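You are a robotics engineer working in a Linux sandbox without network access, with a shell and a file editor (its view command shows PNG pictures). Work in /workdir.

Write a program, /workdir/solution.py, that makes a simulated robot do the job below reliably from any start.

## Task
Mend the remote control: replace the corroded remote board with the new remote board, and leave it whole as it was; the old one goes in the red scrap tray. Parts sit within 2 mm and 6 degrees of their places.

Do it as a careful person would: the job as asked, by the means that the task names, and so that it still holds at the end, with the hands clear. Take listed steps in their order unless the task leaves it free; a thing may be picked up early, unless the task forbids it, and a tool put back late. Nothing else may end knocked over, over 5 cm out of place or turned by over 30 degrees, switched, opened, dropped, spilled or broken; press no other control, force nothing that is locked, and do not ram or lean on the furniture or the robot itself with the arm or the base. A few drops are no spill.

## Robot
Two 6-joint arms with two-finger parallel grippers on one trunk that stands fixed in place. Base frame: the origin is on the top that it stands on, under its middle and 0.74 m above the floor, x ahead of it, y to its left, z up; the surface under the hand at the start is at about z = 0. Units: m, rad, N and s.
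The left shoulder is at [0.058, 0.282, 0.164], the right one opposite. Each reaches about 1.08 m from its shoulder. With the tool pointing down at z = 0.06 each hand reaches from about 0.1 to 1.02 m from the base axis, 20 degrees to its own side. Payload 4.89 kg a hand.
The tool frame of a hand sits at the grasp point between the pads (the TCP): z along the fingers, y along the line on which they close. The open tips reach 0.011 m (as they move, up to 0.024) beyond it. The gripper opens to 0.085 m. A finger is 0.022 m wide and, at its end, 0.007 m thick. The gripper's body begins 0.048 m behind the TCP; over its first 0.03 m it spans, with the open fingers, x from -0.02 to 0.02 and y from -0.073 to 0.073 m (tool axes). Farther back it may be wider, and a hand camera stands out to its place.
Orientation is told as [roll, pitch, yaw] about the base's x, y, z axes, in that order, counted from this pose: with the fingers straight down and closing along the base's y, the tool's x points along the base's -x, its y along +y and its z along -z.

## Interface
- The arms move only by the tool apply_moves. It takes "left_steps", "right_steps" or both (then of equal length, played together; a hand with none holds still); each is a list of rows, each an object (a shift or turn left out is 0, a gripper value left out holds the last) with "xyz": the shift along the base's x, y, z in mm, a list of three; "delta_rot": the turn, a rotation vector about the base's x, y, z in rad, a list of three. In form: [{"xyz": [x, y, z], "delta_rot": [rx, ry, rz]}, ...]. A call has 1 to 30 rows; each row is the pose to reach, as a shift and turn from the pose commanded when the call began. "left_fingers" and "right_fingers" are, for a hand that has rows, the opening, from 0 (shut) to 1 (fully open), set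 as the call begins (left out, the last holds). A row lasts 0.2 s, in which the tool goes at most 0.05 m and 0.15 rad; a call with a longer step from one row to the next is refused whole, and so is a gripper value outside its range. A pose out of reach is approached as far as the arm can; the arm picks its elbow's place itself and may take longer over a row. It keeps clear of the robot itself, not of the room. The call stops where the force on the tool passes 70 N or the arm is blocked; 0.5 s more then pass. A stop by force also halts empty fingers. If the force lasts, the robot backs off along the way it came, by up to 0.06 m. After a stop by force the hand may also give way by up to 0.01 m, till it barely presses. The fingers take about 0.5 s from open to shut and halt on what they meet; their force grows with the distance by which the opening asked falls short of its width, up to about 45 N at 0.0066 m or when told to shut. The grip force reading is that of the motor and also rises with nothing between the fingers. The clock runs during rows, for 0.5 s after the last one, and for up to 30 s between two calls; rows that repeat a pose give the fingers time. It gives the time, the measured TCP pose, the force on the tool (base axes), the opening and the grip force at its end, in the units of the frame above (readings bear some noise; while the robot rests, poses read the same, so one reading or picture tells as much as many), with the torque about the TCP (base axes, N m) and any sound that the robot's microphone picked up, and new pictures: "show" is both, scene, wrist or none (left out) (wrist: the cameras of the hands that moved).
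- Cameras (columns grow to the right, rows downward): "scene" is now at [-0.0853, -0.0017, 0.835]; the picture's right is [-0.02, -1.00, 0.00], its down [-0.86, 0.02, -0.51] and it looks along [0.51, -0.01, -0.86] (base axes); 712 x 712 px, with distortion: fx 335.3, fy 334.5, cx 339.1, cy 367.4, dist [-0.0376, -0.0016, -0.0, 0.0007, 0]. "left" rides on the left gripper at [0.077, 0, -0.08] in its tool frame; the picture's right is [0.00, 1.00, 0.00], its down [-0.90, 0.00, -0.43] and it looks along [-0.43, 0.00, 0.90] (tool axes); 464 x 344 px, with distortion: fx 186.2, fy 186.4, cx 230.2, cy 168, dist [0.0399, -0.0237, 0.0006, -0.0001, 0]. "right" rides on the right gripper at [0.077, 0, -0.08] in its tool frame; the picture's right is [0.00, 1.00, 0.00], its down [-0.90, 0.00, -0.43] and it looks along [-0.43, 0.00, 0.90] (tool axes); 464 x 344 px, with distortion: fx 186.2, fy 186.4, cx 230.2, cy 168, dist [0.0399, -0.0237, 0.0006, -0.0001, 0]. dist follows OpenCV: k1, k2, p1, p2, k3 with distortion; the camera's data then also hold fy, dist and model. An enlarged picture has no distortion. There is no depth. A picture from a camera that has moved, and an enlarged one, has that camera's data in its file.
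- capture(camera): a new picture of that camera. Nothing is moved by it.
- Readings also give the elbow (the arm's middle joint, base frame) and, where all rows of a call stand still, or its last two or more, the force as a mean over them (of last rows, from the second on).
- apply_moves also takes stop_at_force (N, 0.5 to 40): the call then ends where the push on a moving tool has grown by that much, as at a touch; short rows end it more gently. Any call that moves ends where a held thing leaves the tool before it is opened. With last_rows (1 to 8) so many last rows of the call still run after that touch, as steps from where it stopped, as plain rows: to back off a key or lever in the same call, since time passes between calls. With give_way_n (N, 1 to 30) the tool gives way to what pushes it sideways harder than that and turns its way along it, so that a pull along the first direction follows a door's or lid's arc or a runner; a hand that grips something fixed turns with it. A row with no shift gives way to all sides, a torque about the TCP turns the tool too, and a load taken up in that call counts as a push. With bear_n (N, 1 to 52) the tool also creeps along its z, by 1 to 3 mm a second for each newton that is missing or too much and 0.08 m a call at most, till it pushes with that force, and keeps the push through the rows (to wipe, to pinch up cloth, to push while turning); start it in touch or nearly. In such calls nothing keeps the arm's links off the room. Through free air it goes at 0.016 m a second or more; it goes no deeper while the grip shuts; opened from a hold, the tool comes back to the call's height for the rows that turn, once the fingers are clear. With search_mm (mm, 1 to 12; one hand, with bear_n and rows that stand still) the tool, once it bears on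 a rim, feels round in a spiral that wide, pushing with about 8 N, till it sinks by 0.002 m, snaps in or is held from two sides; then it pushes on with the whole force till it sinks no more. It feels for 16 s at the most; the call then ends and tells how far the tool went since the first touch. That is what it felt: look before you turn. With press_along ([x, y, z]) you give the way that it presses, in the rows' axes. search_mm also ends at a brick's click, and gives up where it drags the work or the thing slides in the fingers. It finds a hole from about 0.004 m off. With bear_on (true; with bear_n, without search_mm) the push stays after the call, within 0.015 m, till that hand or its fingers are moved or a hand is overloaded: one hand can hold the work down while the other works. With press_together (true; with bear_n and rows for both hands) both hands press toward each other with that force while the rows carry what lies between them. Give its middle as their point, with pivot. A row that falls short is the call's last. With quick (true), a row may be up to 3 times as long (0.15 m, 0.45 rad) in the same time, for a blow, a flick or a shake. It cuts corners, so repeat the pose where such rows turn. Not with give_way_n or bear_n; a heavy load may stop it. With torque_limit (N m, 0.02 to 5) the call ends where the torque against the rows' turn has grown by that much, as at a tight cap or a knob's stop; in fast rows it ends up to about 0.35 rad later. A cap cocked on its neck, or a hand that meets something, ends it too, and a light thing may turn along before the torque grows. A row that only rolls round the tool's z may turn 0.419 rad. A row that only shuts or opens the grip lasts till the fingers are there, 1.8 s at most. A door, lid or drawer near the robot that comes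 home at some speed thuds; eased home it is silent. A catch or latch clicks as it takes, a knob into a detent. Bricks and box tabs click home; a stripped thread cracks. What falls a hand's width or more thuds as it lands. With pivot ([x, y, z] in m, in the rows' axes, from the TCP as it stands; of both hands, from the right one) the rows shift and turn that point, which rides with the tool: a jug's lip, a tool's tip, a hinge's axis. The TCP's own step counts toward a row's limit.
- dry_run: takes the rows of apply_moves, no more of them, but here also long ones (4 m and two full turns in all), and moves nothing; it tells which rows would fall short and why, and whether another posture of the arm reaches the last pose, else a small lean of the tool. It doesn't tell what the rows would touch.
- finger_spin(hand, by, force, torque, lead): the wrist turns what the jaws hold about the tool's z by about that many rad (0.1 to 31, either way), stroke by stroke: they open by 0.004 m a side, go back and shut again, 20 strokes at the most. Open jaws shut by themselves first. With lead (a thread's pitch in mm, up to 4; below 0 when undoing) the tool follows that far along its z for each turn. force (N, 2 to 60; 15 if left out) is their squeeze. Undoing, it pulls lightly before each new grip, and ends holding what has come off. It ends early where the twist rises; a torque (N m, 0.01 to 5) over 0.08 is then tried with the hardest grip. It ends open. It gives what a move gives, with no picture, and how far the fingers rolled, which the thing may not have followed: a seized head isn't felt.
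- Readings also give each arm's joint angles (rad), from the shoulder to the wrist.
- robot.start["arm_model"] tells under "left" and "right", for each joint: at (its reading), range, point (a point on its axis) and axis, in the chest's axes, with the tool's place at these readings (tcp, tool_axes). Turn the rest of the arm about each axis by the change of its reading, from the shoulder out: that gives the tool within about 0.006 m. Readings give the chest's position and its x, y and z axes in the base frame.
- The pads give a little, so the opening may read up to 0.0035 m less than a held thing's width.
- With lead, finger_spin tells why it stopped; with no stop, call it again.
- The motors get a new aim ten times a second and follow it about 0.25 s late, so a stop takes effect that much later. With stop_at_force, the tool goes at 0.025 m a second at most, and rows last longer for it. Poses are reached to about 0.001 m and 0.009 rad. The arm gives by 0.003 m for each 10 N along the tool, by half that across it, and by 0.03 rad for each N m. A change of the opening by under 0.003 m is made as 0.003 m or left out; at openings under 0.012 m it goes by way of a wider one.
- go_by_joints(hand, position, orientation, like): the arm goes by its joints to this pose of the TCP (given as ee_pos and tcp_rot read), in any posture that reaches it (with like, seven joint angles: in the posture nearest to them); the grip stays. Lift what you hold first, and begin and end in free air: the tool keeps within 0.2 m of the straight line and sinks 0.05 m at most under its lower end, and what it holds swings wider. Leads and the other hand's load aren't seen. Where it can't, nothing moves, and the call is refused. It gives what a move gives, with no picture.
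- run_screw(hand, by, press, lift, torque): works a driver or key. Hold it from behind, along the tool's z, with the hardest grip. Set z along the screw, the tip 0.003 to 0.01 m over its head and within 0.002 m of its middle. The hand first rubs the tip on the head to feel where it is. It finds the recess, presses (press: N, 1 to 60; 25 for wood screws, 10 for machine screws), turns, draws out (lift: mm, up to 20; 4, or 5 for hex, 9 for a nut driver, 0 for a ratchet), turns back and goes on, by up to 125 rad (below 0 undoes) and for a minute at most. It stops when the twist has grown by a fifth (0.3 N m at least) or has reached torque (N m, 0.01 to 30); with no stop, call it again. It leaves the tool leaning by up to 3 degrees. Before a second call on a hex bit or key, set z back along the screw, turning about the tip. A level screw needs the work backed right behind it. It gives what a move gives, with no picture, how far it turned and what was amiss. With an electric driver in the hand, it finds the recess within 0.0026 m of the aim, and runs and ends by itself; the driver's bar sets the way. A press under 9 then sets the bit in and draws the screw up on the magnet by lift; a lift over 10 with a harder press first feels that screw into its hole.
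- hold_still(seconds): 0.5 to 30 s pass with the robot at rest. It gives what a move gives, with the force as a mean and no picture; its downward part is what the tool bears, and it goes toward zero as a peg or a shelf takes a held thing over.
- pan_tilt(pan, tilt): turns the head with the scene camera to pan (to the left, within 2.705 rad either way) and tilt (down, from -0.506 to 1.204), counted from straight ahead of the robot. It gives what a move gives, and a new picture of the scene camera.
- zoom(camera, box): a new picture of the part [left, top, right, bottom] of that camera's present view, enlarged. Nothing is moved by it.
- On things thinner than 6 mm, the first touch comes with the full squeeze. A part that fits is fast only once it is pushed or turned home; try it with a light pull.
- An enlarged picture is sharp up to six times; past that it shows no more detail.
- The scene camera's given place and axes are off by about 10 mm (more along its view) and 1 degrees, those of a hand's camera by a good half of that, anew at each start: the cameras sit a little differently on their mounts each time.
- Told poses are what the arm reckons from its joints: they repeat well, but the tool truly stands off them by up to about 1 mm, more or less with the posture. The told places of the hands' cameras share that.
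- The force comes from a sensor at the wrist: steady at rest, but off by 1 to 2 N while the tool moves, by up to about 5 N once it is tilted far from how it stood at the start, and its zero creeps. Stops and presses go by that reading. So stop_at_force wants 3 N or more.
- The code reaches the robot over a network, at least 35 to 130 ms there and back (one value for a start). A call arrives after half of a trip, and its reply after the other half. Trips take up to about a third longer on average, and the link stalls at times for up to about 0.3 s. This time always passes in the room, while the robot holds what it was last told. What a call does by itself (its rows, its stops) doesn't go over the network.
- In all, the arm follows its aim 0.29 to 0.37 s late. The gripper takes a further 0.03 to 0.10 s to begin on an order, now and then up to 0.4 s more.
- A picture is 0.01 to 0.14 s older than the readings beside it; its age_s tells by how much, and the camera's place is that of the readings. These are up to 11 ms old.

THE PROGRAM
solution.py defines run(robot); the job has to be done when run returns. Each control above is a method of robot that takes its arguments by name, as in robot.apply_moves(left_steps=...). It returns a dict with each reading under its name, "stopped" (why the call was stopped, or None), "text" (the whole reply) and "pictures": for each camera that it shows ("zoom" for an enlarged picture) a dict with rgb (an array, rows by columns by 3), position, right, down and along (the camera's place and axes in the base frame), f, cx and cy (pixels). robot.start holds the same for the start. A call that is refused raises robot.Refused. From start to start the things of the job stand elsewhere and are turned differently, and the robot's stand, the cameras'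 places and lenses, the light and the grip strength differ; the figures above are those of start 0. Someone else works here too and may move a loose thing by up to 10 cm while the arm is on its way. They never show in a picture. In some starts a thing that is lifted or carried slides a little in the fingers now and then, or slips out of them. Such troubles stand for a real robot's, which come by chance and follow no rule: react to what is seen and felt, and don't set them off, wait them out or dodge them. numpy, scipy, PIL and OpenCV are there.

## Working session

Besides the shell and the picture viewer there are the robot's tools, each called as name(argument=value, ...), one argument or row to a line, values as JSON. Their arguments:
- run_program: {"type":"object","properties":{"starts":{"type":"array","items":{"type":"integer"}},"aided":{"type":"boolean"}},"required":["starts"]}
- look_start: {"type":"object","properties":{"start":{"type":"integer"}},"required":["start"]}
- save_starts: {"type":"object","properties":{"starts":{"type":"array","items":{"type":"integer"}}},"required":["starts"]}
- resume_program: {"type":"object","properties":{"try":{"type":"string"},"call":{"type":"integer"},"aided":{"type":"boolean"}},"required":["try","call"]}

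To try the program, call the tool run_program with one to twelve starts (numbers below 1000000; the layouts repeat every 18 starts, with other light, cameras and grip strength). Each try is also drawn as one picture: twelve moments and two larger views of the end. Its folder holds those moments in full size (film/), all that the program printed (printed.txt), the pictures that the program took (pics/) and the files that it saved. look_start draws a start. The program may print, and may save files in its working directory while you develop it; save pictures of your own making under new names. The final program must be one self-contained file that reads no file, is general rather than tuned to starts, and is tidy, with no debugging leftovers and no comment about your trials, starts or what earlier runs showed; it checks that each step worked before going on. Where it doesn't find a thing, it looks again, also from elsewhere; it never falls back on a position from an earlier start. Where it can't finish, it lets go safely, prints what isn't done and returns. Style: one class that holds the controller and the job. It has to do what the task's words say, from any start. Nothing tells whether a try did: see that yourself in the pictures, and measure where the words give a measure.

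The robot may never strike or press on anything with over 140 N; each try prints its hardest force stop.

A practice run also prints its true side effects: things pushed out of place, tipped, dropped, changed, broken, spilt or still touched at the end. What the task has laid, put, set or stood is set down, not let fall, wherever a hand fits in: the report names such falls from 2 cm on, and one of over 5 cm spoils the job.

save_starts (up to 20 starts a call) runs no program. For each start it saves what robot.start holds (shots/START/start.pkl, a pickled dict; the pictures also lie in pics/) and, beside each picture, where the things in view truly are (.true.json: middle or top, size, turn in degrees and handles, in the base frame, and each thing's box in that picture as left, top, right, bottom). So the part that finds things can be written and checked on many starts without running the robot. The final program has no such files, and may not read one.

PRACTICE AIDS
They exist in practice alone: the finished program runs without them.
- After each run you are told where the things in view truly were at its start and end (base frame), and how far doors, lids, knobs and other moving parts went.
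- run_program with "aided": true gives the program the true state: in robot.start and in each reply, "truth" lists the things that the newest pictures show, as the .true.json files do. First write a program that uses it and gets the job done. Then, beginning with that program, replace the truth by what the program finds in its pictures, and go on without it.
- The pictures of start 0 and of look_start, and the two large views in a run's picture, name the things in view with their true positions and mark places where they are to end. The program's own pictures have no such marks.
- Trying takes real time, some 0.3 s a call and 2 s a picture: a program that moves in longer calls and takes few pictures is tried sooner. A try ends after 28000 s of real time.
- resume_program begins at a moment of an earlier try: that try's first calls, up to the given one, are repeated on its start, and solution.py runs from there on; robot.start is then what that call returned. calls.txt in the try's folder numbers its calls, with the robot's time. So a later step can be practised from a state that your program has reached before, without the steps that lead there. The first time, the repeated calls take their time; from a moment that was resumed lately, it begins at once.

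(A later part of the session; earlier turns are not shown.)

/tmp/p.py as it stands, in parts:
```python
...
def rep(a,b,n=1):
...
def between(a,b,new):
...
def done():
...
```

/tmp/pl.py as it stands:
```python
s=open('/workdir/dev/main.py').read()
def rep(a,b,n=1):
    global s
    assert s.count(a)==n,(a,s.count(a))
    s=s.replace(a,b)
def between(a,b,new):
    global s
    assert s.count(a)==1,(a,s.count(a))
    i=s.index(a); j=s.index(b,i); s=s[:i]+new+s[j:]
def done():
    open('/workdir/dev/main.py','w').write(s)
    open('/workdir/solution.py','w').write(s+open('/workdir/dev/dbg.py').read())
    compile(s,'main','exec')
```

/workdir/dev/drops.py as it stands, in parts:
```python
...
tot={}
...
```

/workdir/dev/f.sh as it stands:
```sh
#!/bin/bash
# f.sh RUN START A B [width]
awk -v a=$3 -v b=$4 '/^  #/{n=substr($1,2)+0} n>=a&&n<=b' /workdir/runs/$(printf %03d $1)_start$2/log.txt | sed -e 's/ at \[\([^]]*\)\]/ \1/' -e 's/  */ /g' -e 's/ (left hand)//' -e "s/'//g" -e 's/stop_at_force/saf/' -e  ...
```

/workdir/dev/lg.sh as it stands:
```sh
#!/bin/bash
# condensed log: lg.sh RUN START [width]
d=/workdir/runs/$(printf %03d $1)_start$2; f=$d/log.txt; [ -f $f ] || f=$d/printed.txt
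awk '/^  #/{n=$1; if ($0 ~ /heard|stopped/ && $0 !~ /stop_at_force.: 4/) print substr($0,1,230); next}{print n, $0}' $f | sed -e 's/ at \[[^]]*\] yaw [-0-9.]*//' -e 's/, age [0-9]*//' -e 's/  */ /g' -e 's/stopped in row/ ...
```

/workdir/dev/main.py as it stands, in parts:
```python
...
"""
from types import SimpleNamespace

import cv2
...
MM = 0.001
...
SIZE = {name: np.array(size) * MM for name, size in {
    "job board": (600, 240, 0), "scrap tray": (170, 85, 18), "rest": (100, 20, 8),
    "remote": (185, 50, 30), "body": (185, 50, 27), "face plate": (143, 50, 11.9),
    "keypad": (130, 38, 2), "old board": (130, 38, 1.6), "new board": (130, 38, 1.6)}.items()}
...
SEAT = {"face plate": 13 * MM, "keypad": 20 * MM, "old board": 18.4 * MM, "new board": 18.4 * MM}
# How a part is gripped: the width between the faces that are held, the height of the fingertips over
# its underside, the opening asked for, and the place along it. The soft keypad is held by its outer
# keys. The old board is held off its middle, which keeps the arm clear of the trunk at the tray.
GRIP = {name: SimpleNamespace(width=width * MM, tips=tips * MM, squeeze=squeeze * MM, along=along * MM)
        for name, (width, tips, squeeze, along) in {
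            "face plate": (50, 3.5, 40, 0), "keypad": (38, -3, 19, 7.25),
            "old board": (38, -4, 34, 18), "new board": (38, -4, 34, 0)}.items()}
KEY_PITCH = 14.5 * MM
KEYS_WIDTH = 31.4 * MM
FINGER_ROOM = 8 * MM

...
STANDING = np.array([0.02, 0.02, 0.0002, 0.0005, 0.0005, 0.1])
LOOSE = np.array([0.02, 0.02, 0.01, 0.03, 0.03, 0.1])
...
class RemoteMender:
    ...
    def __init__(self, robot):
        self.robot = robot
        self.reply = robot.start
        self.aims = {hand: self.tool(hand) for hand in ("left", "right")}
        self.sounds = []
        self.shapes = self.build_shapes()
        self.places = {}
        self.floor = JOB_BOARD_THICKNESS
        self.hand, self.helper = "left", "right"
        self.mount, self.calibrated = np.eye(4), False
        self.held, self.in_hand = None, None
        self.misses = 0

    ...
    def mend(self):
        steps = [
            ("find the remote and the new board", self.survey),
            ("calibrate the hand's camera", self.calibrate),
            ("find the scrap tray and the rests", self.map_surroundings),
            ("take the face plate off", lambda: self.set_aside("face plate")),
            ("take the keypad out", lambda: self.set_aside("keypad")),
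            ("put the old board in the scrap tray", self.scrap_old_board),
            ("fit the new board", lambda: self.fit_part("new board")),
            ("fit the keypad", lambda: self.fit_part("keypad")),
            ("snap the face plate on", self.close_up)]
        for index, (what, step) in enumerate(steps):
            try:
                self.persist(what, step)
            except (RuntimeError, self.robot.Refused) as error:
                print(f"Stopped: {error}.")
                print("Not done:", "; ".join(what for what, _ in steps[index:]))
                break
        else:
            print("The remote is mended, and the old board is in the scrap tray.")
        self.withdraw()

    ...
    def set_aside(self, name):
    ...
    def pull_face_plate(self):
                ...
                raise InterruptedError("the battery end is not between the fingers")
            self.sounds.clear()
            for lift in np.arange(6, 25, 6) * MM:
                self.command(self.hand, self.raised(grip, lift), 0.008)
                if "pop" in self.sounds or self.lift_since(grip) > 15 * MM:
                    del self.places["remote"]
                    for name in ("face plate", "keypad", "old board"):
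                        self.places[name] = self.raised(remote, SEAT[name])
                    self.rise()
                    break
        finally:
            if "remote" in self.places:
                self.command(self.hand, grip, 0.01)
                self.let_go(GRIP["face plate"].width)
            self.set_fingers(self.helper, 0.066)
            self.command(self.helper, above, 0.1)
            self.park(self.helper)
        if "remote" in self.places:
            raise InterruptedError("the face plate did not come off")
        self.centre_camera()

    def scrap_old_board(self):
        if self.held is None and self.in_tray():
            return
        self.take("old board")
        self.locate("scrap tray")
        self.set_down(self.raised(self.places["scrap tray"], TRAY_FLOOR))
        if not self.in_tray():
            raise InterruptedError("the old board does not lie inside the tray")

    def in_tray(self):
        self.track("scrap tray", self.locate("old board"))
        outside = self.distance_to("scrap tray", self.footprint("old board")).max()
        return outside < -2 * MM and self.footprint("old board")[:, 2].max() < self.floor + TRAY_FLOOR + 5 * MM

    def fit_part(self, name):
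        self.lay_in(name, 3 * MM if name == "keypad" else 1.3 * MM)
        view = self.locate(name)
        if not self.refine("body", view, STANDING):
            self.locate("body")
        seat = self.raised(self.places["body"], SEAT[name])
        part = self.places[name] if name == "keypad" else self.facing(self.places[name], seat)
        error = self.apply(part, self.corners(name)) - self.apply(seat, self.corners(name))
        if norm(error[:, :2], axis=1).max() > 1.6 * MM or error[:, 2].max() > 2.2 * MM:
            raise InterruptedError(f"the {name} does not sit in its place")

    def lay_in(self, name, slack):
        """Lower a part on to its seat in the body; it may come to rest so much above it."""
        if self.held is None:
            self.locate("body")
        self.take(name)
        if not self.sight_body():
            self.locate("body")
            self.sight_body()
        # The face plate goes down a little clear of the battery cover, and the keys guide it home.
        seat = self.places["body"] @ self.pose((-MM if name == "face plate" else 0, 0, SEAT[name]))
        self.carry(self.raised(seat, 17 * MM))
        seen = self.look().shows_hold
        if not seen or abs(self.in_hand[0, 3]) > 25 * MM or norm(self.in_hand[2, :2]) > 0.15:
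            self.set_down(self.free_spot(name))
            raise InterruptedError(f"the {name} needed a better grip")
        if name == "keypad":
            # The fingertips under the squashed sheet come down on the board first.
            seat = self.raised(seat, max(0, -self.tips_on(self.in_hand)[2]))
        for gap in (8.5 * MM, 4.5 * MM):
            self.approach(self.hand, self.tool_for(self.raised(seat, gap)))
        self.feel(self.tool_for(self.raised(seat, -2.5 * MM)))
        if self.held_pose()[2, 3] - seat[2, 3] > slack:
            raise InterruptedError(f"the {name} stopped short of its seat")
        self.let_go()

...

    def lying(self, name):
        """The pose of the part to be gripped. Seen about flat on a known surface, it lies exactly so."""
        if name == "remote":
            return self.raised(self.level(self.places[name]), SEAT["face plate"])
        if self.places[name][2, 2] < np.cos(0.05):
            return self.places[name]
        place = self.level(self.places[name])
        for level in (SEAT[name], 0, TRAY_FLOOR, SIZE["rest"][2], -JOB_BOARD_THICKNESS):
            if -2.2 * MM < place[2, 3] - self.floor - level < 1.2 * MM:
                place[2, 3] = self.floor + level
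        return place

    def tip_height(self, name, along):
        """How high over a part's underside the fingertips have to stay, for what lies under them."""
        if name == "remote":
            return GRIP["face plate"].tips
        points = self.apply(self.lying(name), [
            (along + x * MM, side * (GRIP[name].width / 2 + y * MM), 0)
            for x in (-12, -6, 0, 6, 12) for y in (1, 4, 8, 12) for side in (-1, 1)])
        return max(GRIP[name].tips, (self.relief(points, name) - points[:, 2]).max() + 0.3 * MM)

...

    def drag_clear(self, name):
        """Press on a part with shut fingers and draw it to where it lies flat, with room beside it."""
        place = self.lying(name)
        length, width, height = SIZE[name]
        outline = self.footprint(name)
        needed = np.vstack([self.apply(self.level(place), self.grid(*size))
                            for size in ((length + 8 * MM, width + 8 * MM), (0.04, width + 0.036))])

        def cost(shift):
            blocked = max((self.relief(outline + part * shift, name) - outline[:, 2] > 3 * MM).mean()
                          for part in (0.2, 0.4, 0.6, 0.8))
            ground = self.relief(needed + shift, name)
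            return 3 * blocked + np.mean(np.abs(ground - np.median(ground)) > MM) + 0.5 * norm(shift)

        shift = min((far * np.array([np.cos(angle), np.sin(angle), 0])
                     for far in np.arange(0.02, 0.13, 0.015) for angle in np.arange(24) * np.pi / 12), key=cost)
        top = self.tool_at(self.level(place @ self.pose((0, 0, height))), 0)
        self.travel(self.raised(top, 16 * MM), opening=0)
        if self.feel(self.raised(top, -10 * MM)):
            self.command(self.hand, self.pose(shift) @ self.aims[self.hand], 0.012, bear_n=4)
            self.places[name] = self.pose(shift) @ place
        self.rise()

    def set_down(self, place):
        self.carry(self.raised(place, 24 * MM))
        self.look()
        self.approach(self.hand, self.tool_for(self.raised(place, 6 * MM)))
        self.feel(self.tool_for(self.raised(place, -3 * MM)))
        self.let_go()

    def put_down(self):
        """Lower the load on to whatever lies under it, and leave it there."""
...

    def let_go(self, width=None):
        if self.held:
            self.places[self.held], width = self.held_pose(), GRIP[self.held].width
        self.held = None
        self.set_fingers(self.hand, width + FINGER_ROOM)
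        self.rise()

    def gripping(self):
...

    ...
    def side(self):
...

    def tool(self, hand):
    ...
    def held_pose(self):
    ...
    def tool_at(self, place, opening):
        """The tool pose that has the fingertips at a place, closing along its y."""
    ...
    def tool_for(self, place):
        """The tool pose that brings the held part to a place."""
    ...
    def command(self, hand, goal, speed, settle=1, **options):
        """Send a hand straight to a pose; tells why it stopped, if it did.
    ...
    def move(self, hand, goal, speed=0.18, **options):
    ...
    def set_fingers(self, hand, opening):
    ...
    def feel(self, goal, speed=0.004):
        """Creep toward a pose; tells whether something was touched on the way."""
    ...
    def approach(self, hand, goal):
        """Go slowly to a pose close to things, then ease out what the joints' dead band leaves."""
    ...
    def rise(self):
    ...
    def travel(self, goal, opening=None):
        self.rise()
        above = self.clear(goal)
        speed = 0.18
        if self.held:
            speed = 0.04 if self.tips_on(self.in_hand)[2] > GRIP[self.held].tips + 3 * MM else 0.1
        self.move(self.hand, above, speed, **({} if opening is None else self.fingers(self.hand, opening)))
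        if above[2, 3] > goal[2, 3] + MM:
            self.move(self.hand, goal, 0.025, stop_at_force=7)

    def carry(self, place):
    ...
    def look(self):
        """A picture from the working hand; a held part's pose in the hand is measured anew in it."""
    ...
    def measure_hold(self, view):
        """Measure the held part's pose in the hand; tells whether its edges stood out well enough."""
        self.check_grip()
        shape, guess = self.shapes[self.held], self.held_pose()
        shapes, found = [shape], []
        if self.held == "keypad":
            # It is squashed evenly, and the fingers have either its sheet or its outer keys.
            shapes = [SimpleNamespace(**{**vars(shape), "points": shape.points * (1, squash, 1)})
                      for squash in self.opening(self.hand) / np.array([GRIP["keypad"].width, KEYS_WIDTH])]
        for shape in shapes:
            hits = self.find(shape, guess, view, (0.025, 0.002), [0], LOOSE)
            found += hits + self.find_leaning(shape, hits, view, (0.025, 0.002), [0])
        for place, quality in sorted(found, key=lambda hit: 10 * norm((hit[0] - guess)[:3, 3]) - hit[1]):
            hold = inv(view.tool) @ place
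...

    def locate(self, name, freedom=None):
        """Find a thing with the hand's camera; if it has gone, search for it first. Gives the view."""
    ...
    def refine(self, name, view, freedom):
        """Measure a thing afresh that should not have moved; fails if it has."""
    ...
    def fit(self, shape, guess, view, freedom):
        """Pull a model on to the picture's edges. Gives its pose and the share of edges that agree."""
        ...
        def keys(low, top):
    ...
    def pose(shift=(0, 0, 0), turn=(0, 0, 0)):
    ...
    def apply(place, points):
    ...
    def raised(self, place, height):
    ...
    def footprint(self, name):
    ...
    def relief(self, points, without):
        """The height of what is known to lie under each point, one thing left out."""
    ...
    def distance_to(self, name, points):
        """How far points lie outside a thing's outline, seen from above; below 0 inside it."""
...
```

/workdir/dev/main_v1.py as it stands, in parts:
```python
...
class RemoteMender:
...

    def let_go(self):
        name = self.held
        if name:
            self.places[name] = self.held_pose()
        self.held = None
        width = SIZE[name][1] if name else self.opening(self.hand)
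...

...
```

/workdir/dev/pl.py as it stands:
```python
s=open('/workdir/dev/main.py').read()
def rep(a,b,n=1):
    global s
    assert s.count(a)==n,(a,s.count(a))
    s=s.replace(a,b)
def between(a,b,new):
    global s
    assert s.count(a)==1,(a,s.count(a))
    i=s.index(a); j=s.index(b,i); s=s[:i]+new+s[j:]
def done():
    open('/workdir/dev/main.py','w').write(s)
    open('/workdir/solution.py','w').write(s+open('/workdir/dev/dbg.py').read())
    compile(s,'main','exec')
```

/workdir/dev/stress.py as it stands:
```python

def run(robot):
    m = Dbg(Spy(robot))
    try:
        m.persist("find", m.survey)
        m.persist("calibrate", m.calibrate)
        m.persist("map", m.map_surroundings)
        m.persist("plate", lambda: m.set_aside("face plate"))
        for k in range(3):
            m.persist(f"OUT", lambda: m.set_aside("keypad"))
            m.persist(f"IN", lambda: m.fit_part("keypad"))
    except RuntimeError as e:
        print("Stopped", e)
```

```bash
cd /workdir; cat dev/pl.py - > /tmp/p.py <<'EOF'
between("# How a part is gripped:", "KEY_PITCH =", '''# How a part is gripped: the width between the faces that are held, the height of the fingertips over
# its underside and the most that will do, the opening asked for, and the place along it. The soft
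# keypad is held by its sheet or, where the fingertips cannot get under that, by its outer keys.
# The old board is held off its middle, which keeps the arm clear of the trunk at the tray.
Grip = namedtuple("Grip", "width tips highest squeeze along")
GRIP = {name: Grip(*np.array(values) * MM) for name, values in {
    "face plate": (50, 3.5, 7, 40, 0), "keypad": (38, -3, -2, 19, 7.25),
    "old board": (38, -4, 1.5, 34, 18), "new board": (38, -4, 1.5, 34, 0)}.items()}
BY_KEYS = Grip(*np.array((31.4, 2.5, 7, 16, 7.25)) * MM)
''')
rep("KEYS_WIDTH = 31.4 * MM\n","")
rep("from types import SimpleNamespace\n","from collections import namedtuple\nfrom types import SimpleNamespace\n")
rep("self.held, self.in_hand = None, None","self.held, self.grip, self.in_hand = None, None, None")
rep('''("take the keypad out", lambda: self.set_aside("keypad")),''','''("take the keypad out", self.take_keypad_out),''')
rep('''    def scrap_old_board(self):''','''    def take_keypad_out(self):
        """Its keys are a poor hold, so it is first laid across the board, where its sheet stands free."""
        if self.held is None:
            self.grasp("keypad")
            if self.grip.width == BY_KEYS.width and self.over_body():
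                self.check_load()
                turned = self.places["body"] @ self.pose((0, 0, SEAT["keypad"]), (0, 0, self.side() * np.pi / 2))
                across = turned @ self.pose((12 * MM, 0, 0))
                self.move(self.hand, self.tool_for(self.raised(across, 9 * MM)), 0.09)
                self.lower(across)
        self.set_aside("keypad")

    def scrap_old_board(self):''')
between('''        self.rise()
        view = self.look()
        if self.distance_to("body", self.held_pose()''','''    def lying(self''','''        self.rise()
        self.check_load()

    def over_body(self):
        return self.distance_to("body", self.held_pose()[None, :3, 3])[0] < 0

    def check_load(self):
        """Look at what has been lifted: the body must not hang from it."""
        view, name = self.look(), self.held
        if self.over_body():
            hanging, standing = (self.fit(self.shapes["body"], place, view, STANDING)[1] for place in (
                self.held_pose() @ self.pose((0, 0, -SEAT[name])), self.places["body"]))
            if hanging > max(0.8, standing + 0.1):
                self.put_down()
                raise InterruptedError(f"the body came up with the {name}")

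    def grasp(self, name):
        """Take a part by its sides; of the remote, that part is the face plate."""
        part = "face plate" if name == "remote" else name
        self.locate(name)
        grip = self.choose_grip(name)
        seated = name == "remote" or self.distance_to("body", self.footprint(name)).max() < 0
        self.misses += 1
        if grip is None or (self.misses % 4 == 0 and not seated):
            self.drag_clear(name)
            raise InterruptedError(f"the {name} had to be drawn clear first")
        self.grip = grip
        over = self.tool_at(self.lying(name) @ self.pose((grip.along, 0, SIZE[part][2] + 6 * MM)), grip.width)
        self.travel(self.raised(over, 11 * MM), opening=grip.width + FINGER_ROOM)
        self.approach(self.hand, over)
        if not self.refine(name, self.look(), LOOSE):
            raise InterruptedError(f"the {name} is no longer where it was")
        place, tips = self.lying(name), self.tip_height(name, grip)
        goal = self.tool_at(place @ self.pose((grip.along, 0, tips)), grip.width)
        if grip.tips < 0 and tips > -2 * MM:
            self.approach(self.hand, self.raised(goal, 2 * MM))
            self.feel(self.raised(goal, -3 * MM))
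        else:
            self.approach(self.hand, goal)
        self.in_hand = inv(self.tool(self.hand)) @ place
        if part == "keypad" and self.set_fingers(self.hand, 0.77 * grip.width) < 0.9 * grip.width:
            # Squashed hard, its holes would clamp the pins, so it is eased off them first.
            self.command(self.hand, self.raised(goal, 9 * MM), 0.02)
        widest = 0.8 * grip.width if part == "keypad" else grip.width + 2.5 * MM
        if self.set_fingers(self.hand, grip.squeeze) > widest or not self.gripping():
            self.let_go()
            raise InterruptedError(f"the fingers did not close on the {part}")
        self.held, self.misses = part, 0

''')
between("    def tip_height(self","    def drag_clear(",'''    def tip_height(self, name, grip):
        """How high over a part's underside the fingertips have to stay, for what lies under them."""
        if name == "remote":
            return grip.tips
        points = self.apply(self.lying(name), [
            (grip.along + x * MM, side * (grip.width / 2 + y * MM), 0)
            for x in (-12, -6, 0, 6, 12) for y in (-2, 1, 4, 8, 12) for side in (-1, 1)])
        return max(grip.tips, (self.relief(points, name) - points[:, 2]).max() + 0.3 * MM)

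    def choose_grip(self, name):
        """A grip for which the fingers have room, if there is one. After two misses, the next best."""
        for way in [GRIP.get(name, GRIP["face plate"])] + [BY_KEYS] * (name == "keypad"):
            grips = [way._replace(along=way.along + keys * KEY_PITCH) for keys in (0, -1, 1, -2, 2, -3)]
            grips = [grip for grip in grips if self.tip_height(name, grip) < grip.highest]
            if grips:
                return grips[self.misses // 2 % len(grips)]
        return None

''')
rep('''        self.carry(self.raised(place, 24 * MM))
        self.look()
''','''        self.carry(self.raised(place, 24 * MM))
        self.lower(place)

    def lower(self, place):
        self.look()
''')
between("    def let_go(self","        self.rise()\n\n    def gripping",'''    def let_go(self):
        if self.held:
            self.places[self.held], self.held = self.held_pose(), None
        self.set_fingers(self.hand, self.grip.width + FINGER_ROOM)
''')
rep('self.let_go(GRIP["face plate"].width)','self.let_go()')
rep("> GRIP[self.held].tips + 3 * MM","> self.grip.tips + 3 * MM")
rep("KEYS_WIDTH])]","BY_KEYS.width])]")
done()
EOF
python /tmp/p.py && sed -i 's/lambda: m.set_aside("keypad")/m.take_keypad_out/' dev/stress.py && cat dev/main.py dev/dbg.py dev/stress.py > solution.py && grep -n "grip = self.aims\|GRIP\[" dev/main.py
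```

```text
146:        grip = self.aims[self.hand]
348:        for way in [GRIP.get(name, GRIP["face plate"])] + [BY_KEYS] * (name == "keypad"):
680:                      for squash in self.opening(self.hand) / np.array([GRIP["keypad"].width, BY_KEYS.width])]
```

run_program(
  starts=[12,20,28,29,31,34,37,43],
  aided=true,
)

```text
start 12: the program ran to its end; ended at 599 s after 358 calls; force stops 0; side effects: none; picture: runs/048_start12/film.png
truly, at the start (base frame, m): remote body middle [0.335, -0.053, 0.02], turned -66.0 degrees; new remote board middle [0.442, -0.197, 0.016], turned -85.0 degrees; rubber keypad middle [0.326, -0.035, 0.032], turned -66.0 degrees; face plate middle [0.326, -0.035, 0.026], turned -66.0 degrees; red scrap tray top [0.344, 0.216, 0.011], turned 95.0 degrees; remote control leaflet middle [0.62, 0.07, 0.133], turned -91.0 degrees; scrap tray middle [0.344, 0.216, 0.016], turned -85.0 degrees; job board middle [0.35, 0.006, 0.008], turned -85.0 degrees
truly, at the end (base frame, m): remote body middle [0.333, -0.053, 0.02], turned -66.0 degrees; new remote board middle [0.442, -0.197, 0.016], turned -85.0 degrees; rubber keypad middle [0.405, -0.01, 0.012], turned -76.0 degrees; face plate middle [0.293, -0.21, 0.013], turned -85.0 degrees; corroded remote board middle [0.325, -0.034, 0.026], turned -66.0 degrees; red scrap tray top [0.344, 0.216, 0.011], turned 95.0 degrees; blue t-shirt middle [0.504, 0.651, 0.046], its own corners (two of the hem, then the upper outer ends) [[0.461, 0.553, 0.002], [0.48, 0.585, 0.001], [0.544, 0.555, 0.03], [0.529, 0.555, 0.004]], the middle of its top edge [0.525, 0.71, 0.079], 13% lying open; scrap tray middle [0.344, 0.216, 0.016], turned -85.0 degrees;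 remote control leaflet middle [0.62, 0.07, 0.133], turned -91.0 degrees
Trying again to IN: the keypad slipped out of the fingers.
Stopped

start 20: the program ran to its end; ended at 614 s after 336 calls; force stops 0; side effects: none; picture: runs/048_start20/film.png
truly, at the start (base frame, m): remote body middle [0.237, 0.111, 0.02], turned -45.0 degrees; new remote board middle [0.338, -0.135, 0.016], turned -87.0 degrees; rubber keypad middle [0.223, 0.126, 0.032], turned -45.0 degrees; face plate middle [0.223, 0.126, 0.026], turned -45.0 degrees; red scrap tray top [0.252, 0.281, 0.011], turned 93.0 degrees; remote control leaflet middle [0.516, 0.052, 0.133], turned -88.0 degrees; blue t-shirt middle [0.404, 0.701, 0.046], its own corners (two of the hem, then the upper outer ends) [[0.361, 0.603, 0.002], [0.38, 0.635, 0.001], [0.444, 0.605, 0.03], [0.429, 0.605, 0.004]], the middle of its top edge [0.425, 0.76, 0.079], 13% lying open; job board middle [0.253, 0.071, 0.008], turned -87.0 degrees; scrap tray middle [0.252, 0.281, 0.016], turned -87.0 degrees
truly, at the end (base frame, m): remote body middle [0.236, 0.111, 0.02], turned -44.0 degrees; new remote board middle [0.338, -0.135, 0.016], turned -87.0 degrees; rubber keypad middle [0.222, 0.125, 0.032], turned -44.0 degrees; face plate middle [0.263, -0.139, 0.013], turned -87.0 degrees; corroded remote board middle [0.222, 0.125, 0.026], turned -44.0 degrees; red scrap tray top [0.252, 0.281, 0.011], turned 93.0 degrees; job board middle [0.253, 0.071, 0.008], turned -87.0 degrees; scrap tray middle [0.252, 0.281, 0.016], turned -87.0 degrees; remote control leaflet middle [0.516, 0.052, 0.133], turned -88.0 degrees

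start 28: the program ran to its end; ended at 590 s after 338 calls; force stops 0; side effects: none; picture: runs/048_start28/film.png
truly, at the start (base frame, m): remote body middle [0.328, 0.01, 0.02], turned -87.0 degrees; new remote board middle [0.427, -0.192, 0.016], turned -91.0 degrees; rubber keypad middle [0.327, 0.03, 0.032], turned -87.0 degrees; face plate middle [0.327, 0.03, 0.026], turned -87.0 degrees; red scrap tray top [0.367, 0.228, 0.011], turned 89.0 degrees; remote control leaflet middle [0.616, -0.061, 0.133], turned -90.0 degrees; scrap tray middle [0.367, 0.228, 0.016], turned -91.0 degrees; job board middle [0.354, 0.019, 0.008], turned -91.0 degrees
truly, at the end (base frame, m): remote body middle [0.329, 0.011, 0.02], turned -87.0 degrees; new remote board middle [0.427, -0.192, 0.016], turned -91.0 degrees; rubber keypad middle [0.328, 0.03, 0.032], turned -87.0 degrees; face plate middle [0.352, -0.192, 0.013], turned -91.0 degrees; corroded remote board middle [0.327, 0.03, 0.026], turned -87.0 degrees; red scrap tray top [0.367, 0.228, 0.011], turned 89.0 degrees; job board middle [0.354, 0.019, 0.008], turned -91.0 degrees; scrap tray middle [0.367, 0.228, 0.016], turned -91.0 degrees; remote control leaflet middle [0.616, -0.061, 0.133], turned -90.0 degrees

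start 29: the program ran to its end; ended at 612 s after 374 calls; force stops 0; side effects: none; picture: runs/048_start29/film.png
truly, at the start (base frame, m): remote body middle [0.296, -0.051, 0.02], turned -83.0 degrees; new remote board middle [0.422, -0.211, 0.016], turned -90.0 degrees; rubber keypad middle [0.294, -0.031, 0.032], turned -83.0 degrees; face plate middle [0.294, -0.031, 0.026], turned -83.0 degrees; red scrap tray top [0.356, 0.208, 0.011], turned 90.0 degrees; remote control leaflet middle [0.61, -0.07, 0.133], turned -88.0 degrees; scrap tray middle [0.356, 0.208, 0.016], turned -90.0 degrees; job board middle [0.347, -0.002, 0.008], turned -90.0 degrees
truly, at the end (base frame, m): remote body middle [0.296, -0.05, 0.02], turned -83.0 degrees; new remote board middle [0.422, -0.211, 0.016], turned -90.0 degrees; rubber keypad middle [0.294, -0.031, 0.032], turned -83.0 degrees; face plate middle [0.347, -0.227, 0.013], turned -90.0 degrees; corroded remote board middle [0.293, -0.03, 0.026], turned -83.0 degrees; red scrap tray top [0.356, 0.208, 0.011], turned 90.0 degrees; job board middle [0.347, -0.002, 0.008], turned -90.0 degrees; scrap tray middle [0.356, 0.208, 0.016], turned -90.0 degrees; remote control leaflet middle [0.61, -0.07, 0.133], turned -88.0 degrees
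Trying again to OUT: the body came up with the keypad.

start 31: the program ran to its end; ended at 686 s after 437 calls; force stops 0; side effects: none; picture: runs/048_start31/film.png
truly, at the start (base frame, m): remote body middle [0.264, 0.095, 0.02], turned -46.0 degrees; new remote board middle [0.317, -0.149, 0.016], turned -92.0 degrees; rubber keypad middle [0.25, 0.109, 0.032], turned -46.0 degrees; face plate middle [0.25, 0.109, 0.026], turned -46.0 degrees; red scrap tray top [0.265, 0.273, 0.011], turned 88.0 degrees; remote control leaflet middle [0.506, 0.125, 0.133], turned -91.0 degrees; scrap tray middle [0.265, 0.273, 0.016], turned -92.0 degrees; blue t-shirt middle [0.404, 0.701, 0.046], its own corners (two of the hem, then the upper outer ends) [[0.361, 0.603, 0.002], [0.38, 0.635, 0.001], [0.444, 0.605, 0.03], [0.429, 0.605, 0.004]], the middle of its top edge [0.425, 0.76, 0.079], 13% lying open
truly, at the end (base frame, m): remote body middle [0.262, 0.094, 0.02], turned -45.0 degrees; new remote board middle [0.317, -0.149, 0.016], turned -92.0 degrees; rubber keypad middle [0.247, 0.108, 0.032], turned -45.0 degrees; face plate middle [0.242, -0.148, 0.013], turned -92.0 degrees; red scrap tray top [0.265, 0.273, 0.011], turned 88.0 degrees; job board middle [0.249, 0.063, 0.008], turned -92.0 degrees; scrap tray middle [0.265, 0.273, 0.016], turned -92.0 degrees; remote control leaflet middle [0.506, 0.125, 0.133], turned -91.0 degrees
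Trying again to OUT: the hand cannot reach there.
Trying again to OUT: the hand cannot reach there.
Trying again to OUT: the hand cannot reach there.
Trying again to OUT: the hand cannot reach there.

start 34: the program ran to its end; ended at 620 s after 350 calls; force stops 0; side effects: none; picture: runs/048_start34/film.png
truly, at the start (base frame, m): remote body middle [0.313, 0.115, 0.02], turned -62.0 degrees; new remote board middle [0.346, -0.143, 0.016], turned -92.0 degrees; rubber keypad middle [0.304, 0.133, 0.032], turned -62.0 degrees; face plate middle [0.304, 0.133, 0.026], turned -62.0 degrees; red scrap tray top [0.292, 0.278, 0.011], turned 88.0 degrees; remote control leaflet middle [0.556, -0.015, 0.133], turned -87.0 degrees; blue t-shirt middle [0.454, 0.701, 0.046], its own corners (two of the hem, then the upper outer ends) [[0.411, 0.603, 0.002], [0.43, 0.635, 0.001], [0.494, 0.605, 0.03], [0.479, 0.605, 0.004]], the middle of its top edge [0.475, 0.76, 0.079], 13% lying open; scrap tray middle [0.292, 0.278, 0.016], turned -92.0 degrees; job board middle [0.277, 0.068, 0.008], turned -92.0 degrees
truly, at the end (base frame, m): remote body middle [0.311, 0.115, 0.02], turned -62.0 degrees; new remote board middle [0.346, -0.143, 0.016], turned -92.0 degrees; rubber keypad middle [0.302, 0.133, 0.032], turned -62.0 degrees; face plate middle [0.271, -0.142, 0.013], turned -91.0 degrees; corroded remote board middle [0.303, 0.132, 0.026], turned -62.0 degrees; red scrap tray top [0.292, 0.278, 0.011], turned 88.0 degrees; job board middle [0.277, 0.068, 0.008], turned -92.0 degrees; scrap tray middle [0.292, 0.278, 0.016], turned -92.0 degrees; remote control leaflet middle [0.556, -0.015, 0.133], turned -87.0 degrees

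start 37: the program ran to its end; ended at 580 s after 329 calls; force stops 0; side effects: none; picture: runs/048_start37/film.png
truly, at the start (base frame, m): remote body middle [0.338, 0.059, 0.02], turned -130.0 degrees; new remote board middle [0.386, -0.205, 0.016], turned -98.0 degrees; rubber keypad middle [0.351, 0.074, 0.032], turned -130.0 degrees; face plate middle [0.351, 0.074, 0.026], turned -130.0 degrees; red scrap tray top [0.381, 0.22, 0.011], turned 82.0 degrees; remote control leaflet middle [0.625, 0.015, 0.133], turned -90.0 degrees; scrap tray middle [0.381, 0.22, 0.016], turned -98.0 degrees; job board middle [0.341, 0.014, 0.008], turned -98.0 degrees
truly, at the end (base frame, m): remote body middle [0.337, 0.06, 0.02], turned -130.0 degrees; new remote board middle [0.386, -0.205, 0.016], turned -98.0 degrees; rubber keypad middle [0.35, 0.075, 0.032], turned -130.0 degrees; face plate middle [0.311, -0.195, 0.013], turned -98.0 degrees; corroded remote board middle [0.35, 0.075, 0.026], turned -130.0 degrees; red scrap tray top [0.381, 0.22, 0.011], turned 82.0 degrees; job board middle [0.341, 0.014, 0.008], turned -98.0 degrees; scrap tray middle [0.381, 0.22, 0.016], turned -98.0 degrees; remote control leaflet middle [0.625, 0.015, 0.133], turned -90.0 degrees

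start 43: the program ran to its end; ended at 596 s after 343 calls; force stops 0; side effects: none; picture: runs/048_start43/film.png
truly, at the start (base frame, m): remote body middle [0.284, 0.037, 0.02], turned -124.0 degrees; new remote board middle [0.364, -0.142, 0.016], turned -92.0 degrees; rubber keypad middle [0.295, 0.054, 0.032], turned -124.0 degrees; face plate middle [0.295, 0.054, 0.026], turned -124.0 degrees; red scrap tray top [0.31, 0.28, 0.011], turned 88.0 degrees; remote control leaflet middle [0.544, -0.043, 0.133], turned -92.0 degrees; scrap tray middle [0.31, 0.28, 0.016], turned -92.0 degrees; job board middle [0.295, 0.07, 0.008], turned -92.0 degrees
truly, at the end (base frame, m): remote body middle [0.282, 0.038, 0.02], turned -124.0 degrees; new remote board middle [0.364, -0.142, 0.016], turned -92.0 degrees; rubber keypad middle [0.294, 0.055, 0.032], turned -124.0 degrees; face plate middle [0.289, -0.141, 0.013], turned -92.0 degrees; corroded remote board middle [0.293, 0.055, 0.026], turned -124.0 degrees; red scrap tray top [0.31, 0.28, 0.011], turned 88.0 degrees; job board middle [0.295, 0.07, 0.008], turned -92.0 degrees; scrap tray middle [0.31, 0.28, 0.016], turned -92.0 degrees; remote control leaflet middle [0.544, -0.043, 0.133], turned -92.0 degrees
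```

```bash
cd /workdir; python dev/st.py 48 | grep -v ": $"; python dev/drops.py 48
```

```text
start12 
  OUT: 29/-2/g12 30/-10/g13 23/24/g12 23/22/g12  | IN: 29/-3/g12 29/-6/g13 28/0/g13 
  OUT: 28/1/g12 29/-3/g12 21/17/g13 21/17/g13  | IN: 29/-17/g12 29/-9/g12 29/-13/g12 
  OUT: 28/-8/g13 29/-10/g12 22/11/g12 22/6/g12  | IN: 29/-6/g13 [#335 keypad slipped out] [#358 ped cannot find th]
start20 
  OUT: 28/-6/g14 28/-13/g14 25/-67/g16 NO25/-67/g16 25/-72/g16  | IN: 23/-34/g16 20/9/g16 21/-1/g16 
  OUT: 28/-8/g13 31/-19/g13 22/-4/g15 NO22/-4/g15 22/-7/g14  | IN: 21/1/g15 22/-6/g15 22/-8/g15 
  OUT: 28/-11/g14 28/-16/g13 22/11/g15 23/-39/g16 22/-7/g16  | IN: 20/2/g16 21/-5/g16 21/-6/g16
start28 
  OUT: 28/-18/g14 29/-19/g14 23/19/g15 NO23/19/g15 23/13/g15  | IN: 21/0/g14 22/-7/g14 21/-3/g13 
  OUT: 28/-13/g12 29/-16/g12 22/15/g14 NO22/15/g14 22/13/g14  | IN: 22/-0/g15 22/-2/g15 22/-2/g14 
  OUT: 29/-20/g14 30/-20/g14 23/7/g14 NO23/7/g14 23/-1/g13  | IN: 22/2/g14 22/-1/g14 21/-2/g14
start29 
  OUT: 28/-27/g24 [#98 body came up with ] 28/-20/g12 29/-32/g12 23/-14/g15 NO23/-14/g15 23/-17/g15  | IN: 21/-10/g14 21/-9/g15 21/-9/g14 
  OUT: 29/-13/g15 29/-21/g14 22/-5/g14 NO22/-5/g15 22/-11/g16  | IN: 20/-4/g14 20/-3/g14 20/-5/g14 
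  OUT: 28/-19/g13 28/-29/g13 22/-15/g14 NO22/-15/g14 22/-14/g14  | IN: 21/-8/g14 21/-2/g14 21/-6/g14
start31 
  OUT: 28/-17/g13 28/-29/g12 22/14/g14 NO22/14/g13 22/13/g14  | IN: 22/-6/g14 22/-3/g14 22/-12/g14 
  OUT: 28/-10/g12 28/-14/g11 20/13/g13 NO20/13/g13 23/-46/g13 [#222 hand cannot reach ] 23/-43/g12 NO23/-43/g13 23/-47/g13 [#239 hand cannot reach ] 23/-47/g13 NO23/-47/g13 23/-47/g13 [#250 hand cannot reach ] 23/-46/g13 NO23/-46/g13 23/-48/g12 [#261 hand cannot reach ] 29/-20/g12 NO29/-20/g12 29/-25/g12  | IN: 22/-16/g13 22/-14/g13 22/-13/g13 
  OUT: 29/-14/g14 30/-24/g14 21/4/g13 NO21/4/g13 21/8/g13  | IN: 21/-1/g13 22/-4/g12 22/-6/g13
start34 
  OUT: 28/-18/g13 28/-11/g13 22/5/g14 22/-10/g14 22/-0/g13  | IN: 21/-2/g12 22/-12/g12 22/-14/g12 
  OUT: 28/-8/g13 29/-8/g13 22/4/g12 22/-6/g12 22/-0/g13  | IN: 21/5/g12 22/3/g12 23/-12/g12 
  OUT: 28/-11/g11 29/-14/g11 21/9/g13 NO21/9/g13 21/12/g13  | IN: 21/2/g11 22/-8/g12 22/-10/g12
start37 
  OUT: 28/-19/g14 29/-28/g14 22/13/g15 NO22/13/g15 22/10/g15  | IN: 20/0/g15 21/2/g15 21/-3/g15 
  OUT: 28/-13/g14 28/-21/g14 21/-14/g15 NO21/-14/g15 20/-2/g15  | IN: 21/-10/g15 22/-4/g15 22/-5/g16 
  OUT: 28/-14/g14 28/-24/g14 21/-5/g15 NO21/-5/g15 22/-9/g15  | IN: 20/-12/g16 21/-11/g14 21/-12/g13
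start43 
  OUT: 28/-26/g15 30/-40/g15 21/12/g16 NO21/12/g14 20/7/g14  | IN: 22/-20/g14 22/-15/g15 22/-18/g15 
  OUT: 27/-9/g16 28/-12/g16 20/16/g16 21/15/g14 21/-14/g14  | IN: 23/-11/g15 23/-7/g15 23/-11/g15 
  OUT: 29/-17/g14 30/-22/g14 24/3/g16 NO24/3/g16 24/-11/g15  | IN: 20/0/g14 20/2/g14 20/6/g14
048_start12 IN # 334 keypad after 6 s row 5 / 7 d [-42 -48   2] dyaw 0.26 w 0.0192 g 12.8 z 29.1 6.4 -6.5
{'face plate': [8, 359], 'keypad': [74, 1628]}
```

```bash
cd /workdir; dev/lg.sh 48 12 | sed -n '/OUT/,$p' | head -48; echo; dev/f.sh 48 31 210 226 160
```

```text
#74 ===== OUT
#78 ACCEPT [1.0, 0.25, 0.18] keypad tilt 0.2 | ERR xy [-0.6 0.3] z 0.2 yaw 0.2 (tilt 0)
#87 ACCEPT [0.96, 0.34, 0.22] keypad tilt 0.1 | ERR xy [-0.8 0.2] z -0.0 yaw 0.2 (tilt 0)
#92 HOLD [ 7.1 -0.3 28.6 0.2 -1.9 -2.3] keypad tilt 0.2 | ERR xy [-0.2 0.2] z -0.5 yaw 0.1 (tilt 0)
#94 HOLD [ 5.7 1.2 29.6 -1.9 -9.5 -2.3] keypad tilt 0.3 | ERR xy [-0.5 0.9] z -0.9 yaw 0.3 (tilt 0)
#101 ACCEPT [0.92, 0.2, 0.2] keypad tilt 0.2 | ERR xy [-0. 1.5] z -0.1 yaw 0.2 (tilt 0)
#106 ACCEPT [0.87, 0.18, 0.15] keypad tilt 0.5 | ERR xy [0.1 1.5] z -0.1 yaw 0.2 (tilt 0)
#113 HOLD [21.6 1.1 22.8 2.3 24.1 1.9] keypad tilt 1.3 | ERR xy [-0.7 0.7] z 1.7 yaw 0.1 (tilt 1)
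#116 HOLD [22.5 -0.6 22.6 3.2 22.3 3.3] keypad tilt 1.0 | ERR xy [0.1 0.7] z 0.4 yaw -0.5 (tilt 1)
#123 ACCEPT [0.88, 0.2, 0.15] keypad tilt 0.1 | ERR xy [-0.9 1.1] z -0.3 yaw -0.4 (tilt 0)
#123 ===== IN
#127 ACCEPT [0.92, 0.54, 0.34] body tilt 0.0 | ERR xy [-0.6 1. ] z -0.2 yaw 0.1 (tilt 0)
#131 ACCEPT [0.91, 0.15, 0.13] keypad tilt 0.3 | ERR xy [-0.8 1.2] z 0.1 yaw -0.5 (tilt 0)
#136 ACCEPT [0.9, 0.31, 0.15] keypad tilt 0.3 | ERR xy [-0.9 0.8] z -0.1 yaw -0.4 (tilt 0)
#145 HOLD [ 7.8 -0.6 29. -0. -2.7 0.9] keypad tilt 0.4 | ERR xy [-0.1 0. ] z 0.7 yaw 0.1 (tilt 1)
#148 HOLD [ 8.3 -0. 29. -1.1 -6.2 2.3] keypad tilt 0.5 | ERR xy [-0.4 0.9] z 0.3 yaw 0.1 (tilt 0)
#148 ACCEPT [1.0, 0.6, 0.31] body tilt 0.0 | ERR xy [-0.7 1.2] z -0.2 yaw 0.1 (tilt 0)
#151 HOLD [ 8.2 -0.1 28.5 -3.4 0.3 1.5] keypad tilt 0.5 | ERR xy [-0. 1.1] z 1.4 yaw 0.1 (tilt 1)
#159 ACCEPT [1.0, 0.25, 0.17] keypad tilt 0.0 | ERR xy [0.2 0.6] z 0.0 yaw 0.1 (tilt 0)
#159 ACCEPT [0.92, 0.28, 0.27] body tilt 0.0 | ERR xy [-0.6 1.1] z -0.4 yaw 0.2 (tilt 0)
#159 ===== OUT
#163 ACCEPT [1.0, 0.25, 0.18] keypad tilt 0.1 | ERR xy [0.1 0.7] z 0.1 yaw 0.1 (tilt 0)
#168 ACCEPT [0.97, 0.24, 0.16] keypad tilt 0.1 | ERR xy [0.1 0.7] z -0.2 yaw 0.1 (tilt 0)
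#177 HOLD [ 7.1 0.1 28.5 1.2 1. 0.3] keypad tilt 0.2 | ERR xy [-0.2 0.9] z 0.4 yaw 0.2 (tilt 0)
#179 HOLD [ 5.7 1.1 29.4 7. -3.4 0.2] keypad tilt 0.6 | ERR xy [-0.5 1.1] z -1.1 yaw 0.3 (tilt 0)
#186 ACCEPT [0.92, 0.2, 0.2] keypad tilt 0.7 | ERR xy [-0.8 1.3] z -0.2 yaw 0.2 (tilt 0)
#191 ACCEPT [0.9, 0.24, 0.21] keypad tilt 0.5 | ERR xy [-0.6 1.2] z -0.3 yaw 0.2 (tilt 0)
#201 HOLD [21.9 1.1 21.4 1.8 17.4 0.4] keypad tilt 0.9 | ERR xy [0.4 0.8] z 0.5 yaw 0.3 (tilt 0)
#204 HOLD [22.6 -0.6 21.2 1.3 17.2 3.3] keypad tilt 0.6 | ERR xy [-0.2 0.3] z 1.7 yaw 0.3 (tilt 1)
#212 ACCEPT [0.85, 0.16, 0.13] keypad tilt 0.3 | ERR xy [-0.2 0.7] z -0.2 yaw -0.1 (tilt 0)
#212 ===== IN
#216 ACCEPT [0.92, 0.56, 0.31] body tilt 0.0 | ERR xy [-0. 1.1] z -0.2 yaw 0.2 (tilt 0)
#220 ACCEPT [0.86, 0.14, 0.12] keypad tilt 0.1 | ERR xy [-0.1 0.6] z 0.1 yaw -0.1 (tilt 0)
#229 ACCEPT [0.92, 0.34, 0.15] keypad tilt 0.2 | ERR xy [-0.3 0.1] z -0.0 yaw -0.1 (tilt 0)
#239 HOLD [ 6.7 -0.3 28.8 -13.6 -17.4 1.4] keypad tilt 1.1 | ERR xy [-0.7 0.2] z -0.3 yaw -0.3 (tilt 0)
#242 HOLD [ 7. -0.1 28.7 -2.6 -8.9 1.7] keypad tilt 0.8 | ERR xy [-0.5 0.4] z 0.3 yaw 0.2 (tilt 1)
#242 ACCEPT [0.94, 0.65, 0.44] body tilt 0.0 | ERR xy [0.1 1.3] z -0.2 yaw 0.2 (tilt 0)
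#245 HOLD [ 7. -0.3 28.6 1.1 -13.4 1.9] keypad tilt 0.3 | ERR xy [0.1 0.4] z 0.3 yaw 0.2 (tilt 0)
#253 ACCEPT [1.0, 0.25, 0.21] keypad tilt 0.1 | ERR xy [0.1 0.4] z 0.0 yaw 0.1 (tilt 0)
#253 ACCEPT [0.92, 0.29, 0.29] body tilt 0.0 | ERR xy [0.2 1.2] z -0.4 yaw 0.2 (tilt 0)
#253 ===== OUT
#257 ACCEPT [0.98, 0.24, 0.21] keypad tilt 0.0 | ERR xy [0.1 0.5] z 0.1 yaw 0.1 (tilt 0)
#266 ACCEPT [0.96, 0.33, 0.22] keypad tilt 0.1 | ERR xy [-0.1 0.4] z 0.1 yaw 0.2 (tilt 0)
#271 HOLD [ 6.6 -0.2 28.3 -4.5 -7.6 -5.5] keypad tilt 0.3 | ERR xy [-0.4 0.8] z -0.0 yaw -0.5 (tilt 0)
#273 HOLD [ 6. 1.1 28.9 -3. -9.7 -6.4] keypad tilt 0.5 | ERR xy [0.2 0.8] z -0.8 yaw 0.1 (tilt 0)
#280 ACCEPT [0.91, 0.24, 0.19] keypad tilt 0.3 | ERR xy [-0.1 0.7] z -0.1 yaw -0.1 (tilt 0)
#285 ACCEPT [0.9, 0.23, 0.17] keypad tilt 0.5 | ERR xy [-0.2 0.9] z -0.1 yaw -0.1 (tilt 0)
#295 HOLD [22.6 1.2 22.1 7.6 11.3 -2.6] keypad tilt 0.6 | ERR xy [0.1 1.6] z 0.5 yaw -0.1 (tilt 0)

 #210 345s l n3 [0.2719 0.1324 0.069] [0.0 -0.003 0.779] F[-0.5 0.3 -0.8] w0.0223 g12.9 
 #211 346s l n1 [0.2718 0.1324 0.0689] [0.0 -0.003 0.779] F[-0.5 0.0 -1.0] w0.0223 g13.0 {show: wrist} 
 HOLD [22.1 1.6 20.3 -1.2 13.4 0.7] keypad 255. 118. 48.5 yaw 44.6 tilt 0.6 | ERR xy [-2. -1.] z 2.5 yaw -0.4 (tilt 0)
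 #212 354s l n30 [0.2252 -0.1247 0.0686] [-0.004 -0.01 -1.201] F[-0.1 0.3 -0.6] w0.0223 g12.5 
 #213 356s l n7 [0.2164 -0.1761 0.0691] [-0.004 -0.014 -1.602] F[-0.1 0.6 -0.5] w0.0223 g13.1 
 #214 357s l n1 [0.2164 -0.176 0.0691] [-0.004 -0.014 -1.602] F[-0.1 0.5 -0.2] w0.0223 g13.0 {show: wrist} 
 NOHOLD [22.1 1.6 20.3 -1.2 13.4 0.7] keypad 218.6 -154.2 48.5 yaw -91.8 tilt 0.2 | ERR xy [1.6 0.8] z 8.5 yaw 0.2 (tilt 4)
 ACCEPT [1.0 0.37 0.3] rest 1 166.9 -144.9 7.2 yaw -91.9 tilt 0.0
 #215 359s l n4 [0.1677 -0.1678 0.0685] [-0.004 -0.014 -1.602] F[-0.1 0.2 -0.8] w0.0223 g13.0 
 #216 360s l n3 [0.1668 -0.1667 0.0661] [-0.004 -0.014 -1.602] F[-0.1 -0.3 -0.3] w0.0223 g12.8 {saf: 7} 
 #217 361s l n1 [0.1668 -0.1667 0.0661] [-0.004 -0.014 -1.602] F[0.0 0.0 -0.2] w0.0223 g12.9 {show: wrist} 
 HOLD [ 20.9 -0.4 22.8 -43.6 -46.3 1. ] keypad 166.9 -146.1 43. yaw -91.9 tilt 4.1 | ERR xy [-1.1 -1.1] z 5.0 yaw 0.1 (tilt 4)
 #218 364s l n9 [0.1669 -0.1667 0.0661] [-0.004 -0.014 -1.602] F[0.2 0.2 -0.3] w0.0223 g12.9 {saf: 7} 
 #219 364s l n2 [0.1668 -0.1667 0.0661] [-0.004 -0.014 -1.602] F[0.1 0.0 -0.5] w0.0223 g13.0 
 #220 365s l n2 [0.1668 -0.1667 0.0661] [-0.004 -0.014 -1.602] F[-0.1 -0.1 -0.4] w0.0223 g12.7 
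 #221 366s l n2 [0.1669 -0.1667 0.0661] [-0.004 -0.014 -1.602] F[0.1 -0.1 -0.4] w0.0223 g12.7 
 #222 367s l n2 [0.1669 -0.1667 0.0661] [-0.004 -0.014 -1.602] F[0.0 0.1 -0.4] w0.0223 g13.2 
Trying again to OUT: the hand cannot reach there.
 #223 368s l n2 [0.1669 -0.1667 0.0661] [-0.004 -0.014 -1.602] F[0.0 0.1 -0.1] w0.0223 g12.6 
 #224 369s l n2 [0.1668 -0.1667 0.0661] [-0.004 -0.014 -1.602] F[-0.1 -0.1 -0.5] w0.0223 g12.3 
 #225 370s l n2 [0.1668 -0.1667 0.0661] [-0.004 -0.014 -1.602] F[0.1 -0.2 -0.4] w0.0223 g13.0 
 #226 371s l n1 [0.1669 -0.1667 0.0661] [-0.004 -0.014 -1.602] F[-0.1 -0.1 -0.4] w0.0223 g12.5 {show: wrist} 
 HOLD [ 20.9 -0.4 23. -35.4 -43.4 -1.5] keypad 167.1 -146.1 42.8 yaw -91.7 tilt 3.7 | ERR xy [-0.9 -1.1] z 4.8 yaw 0.3 (tilt 4)
```

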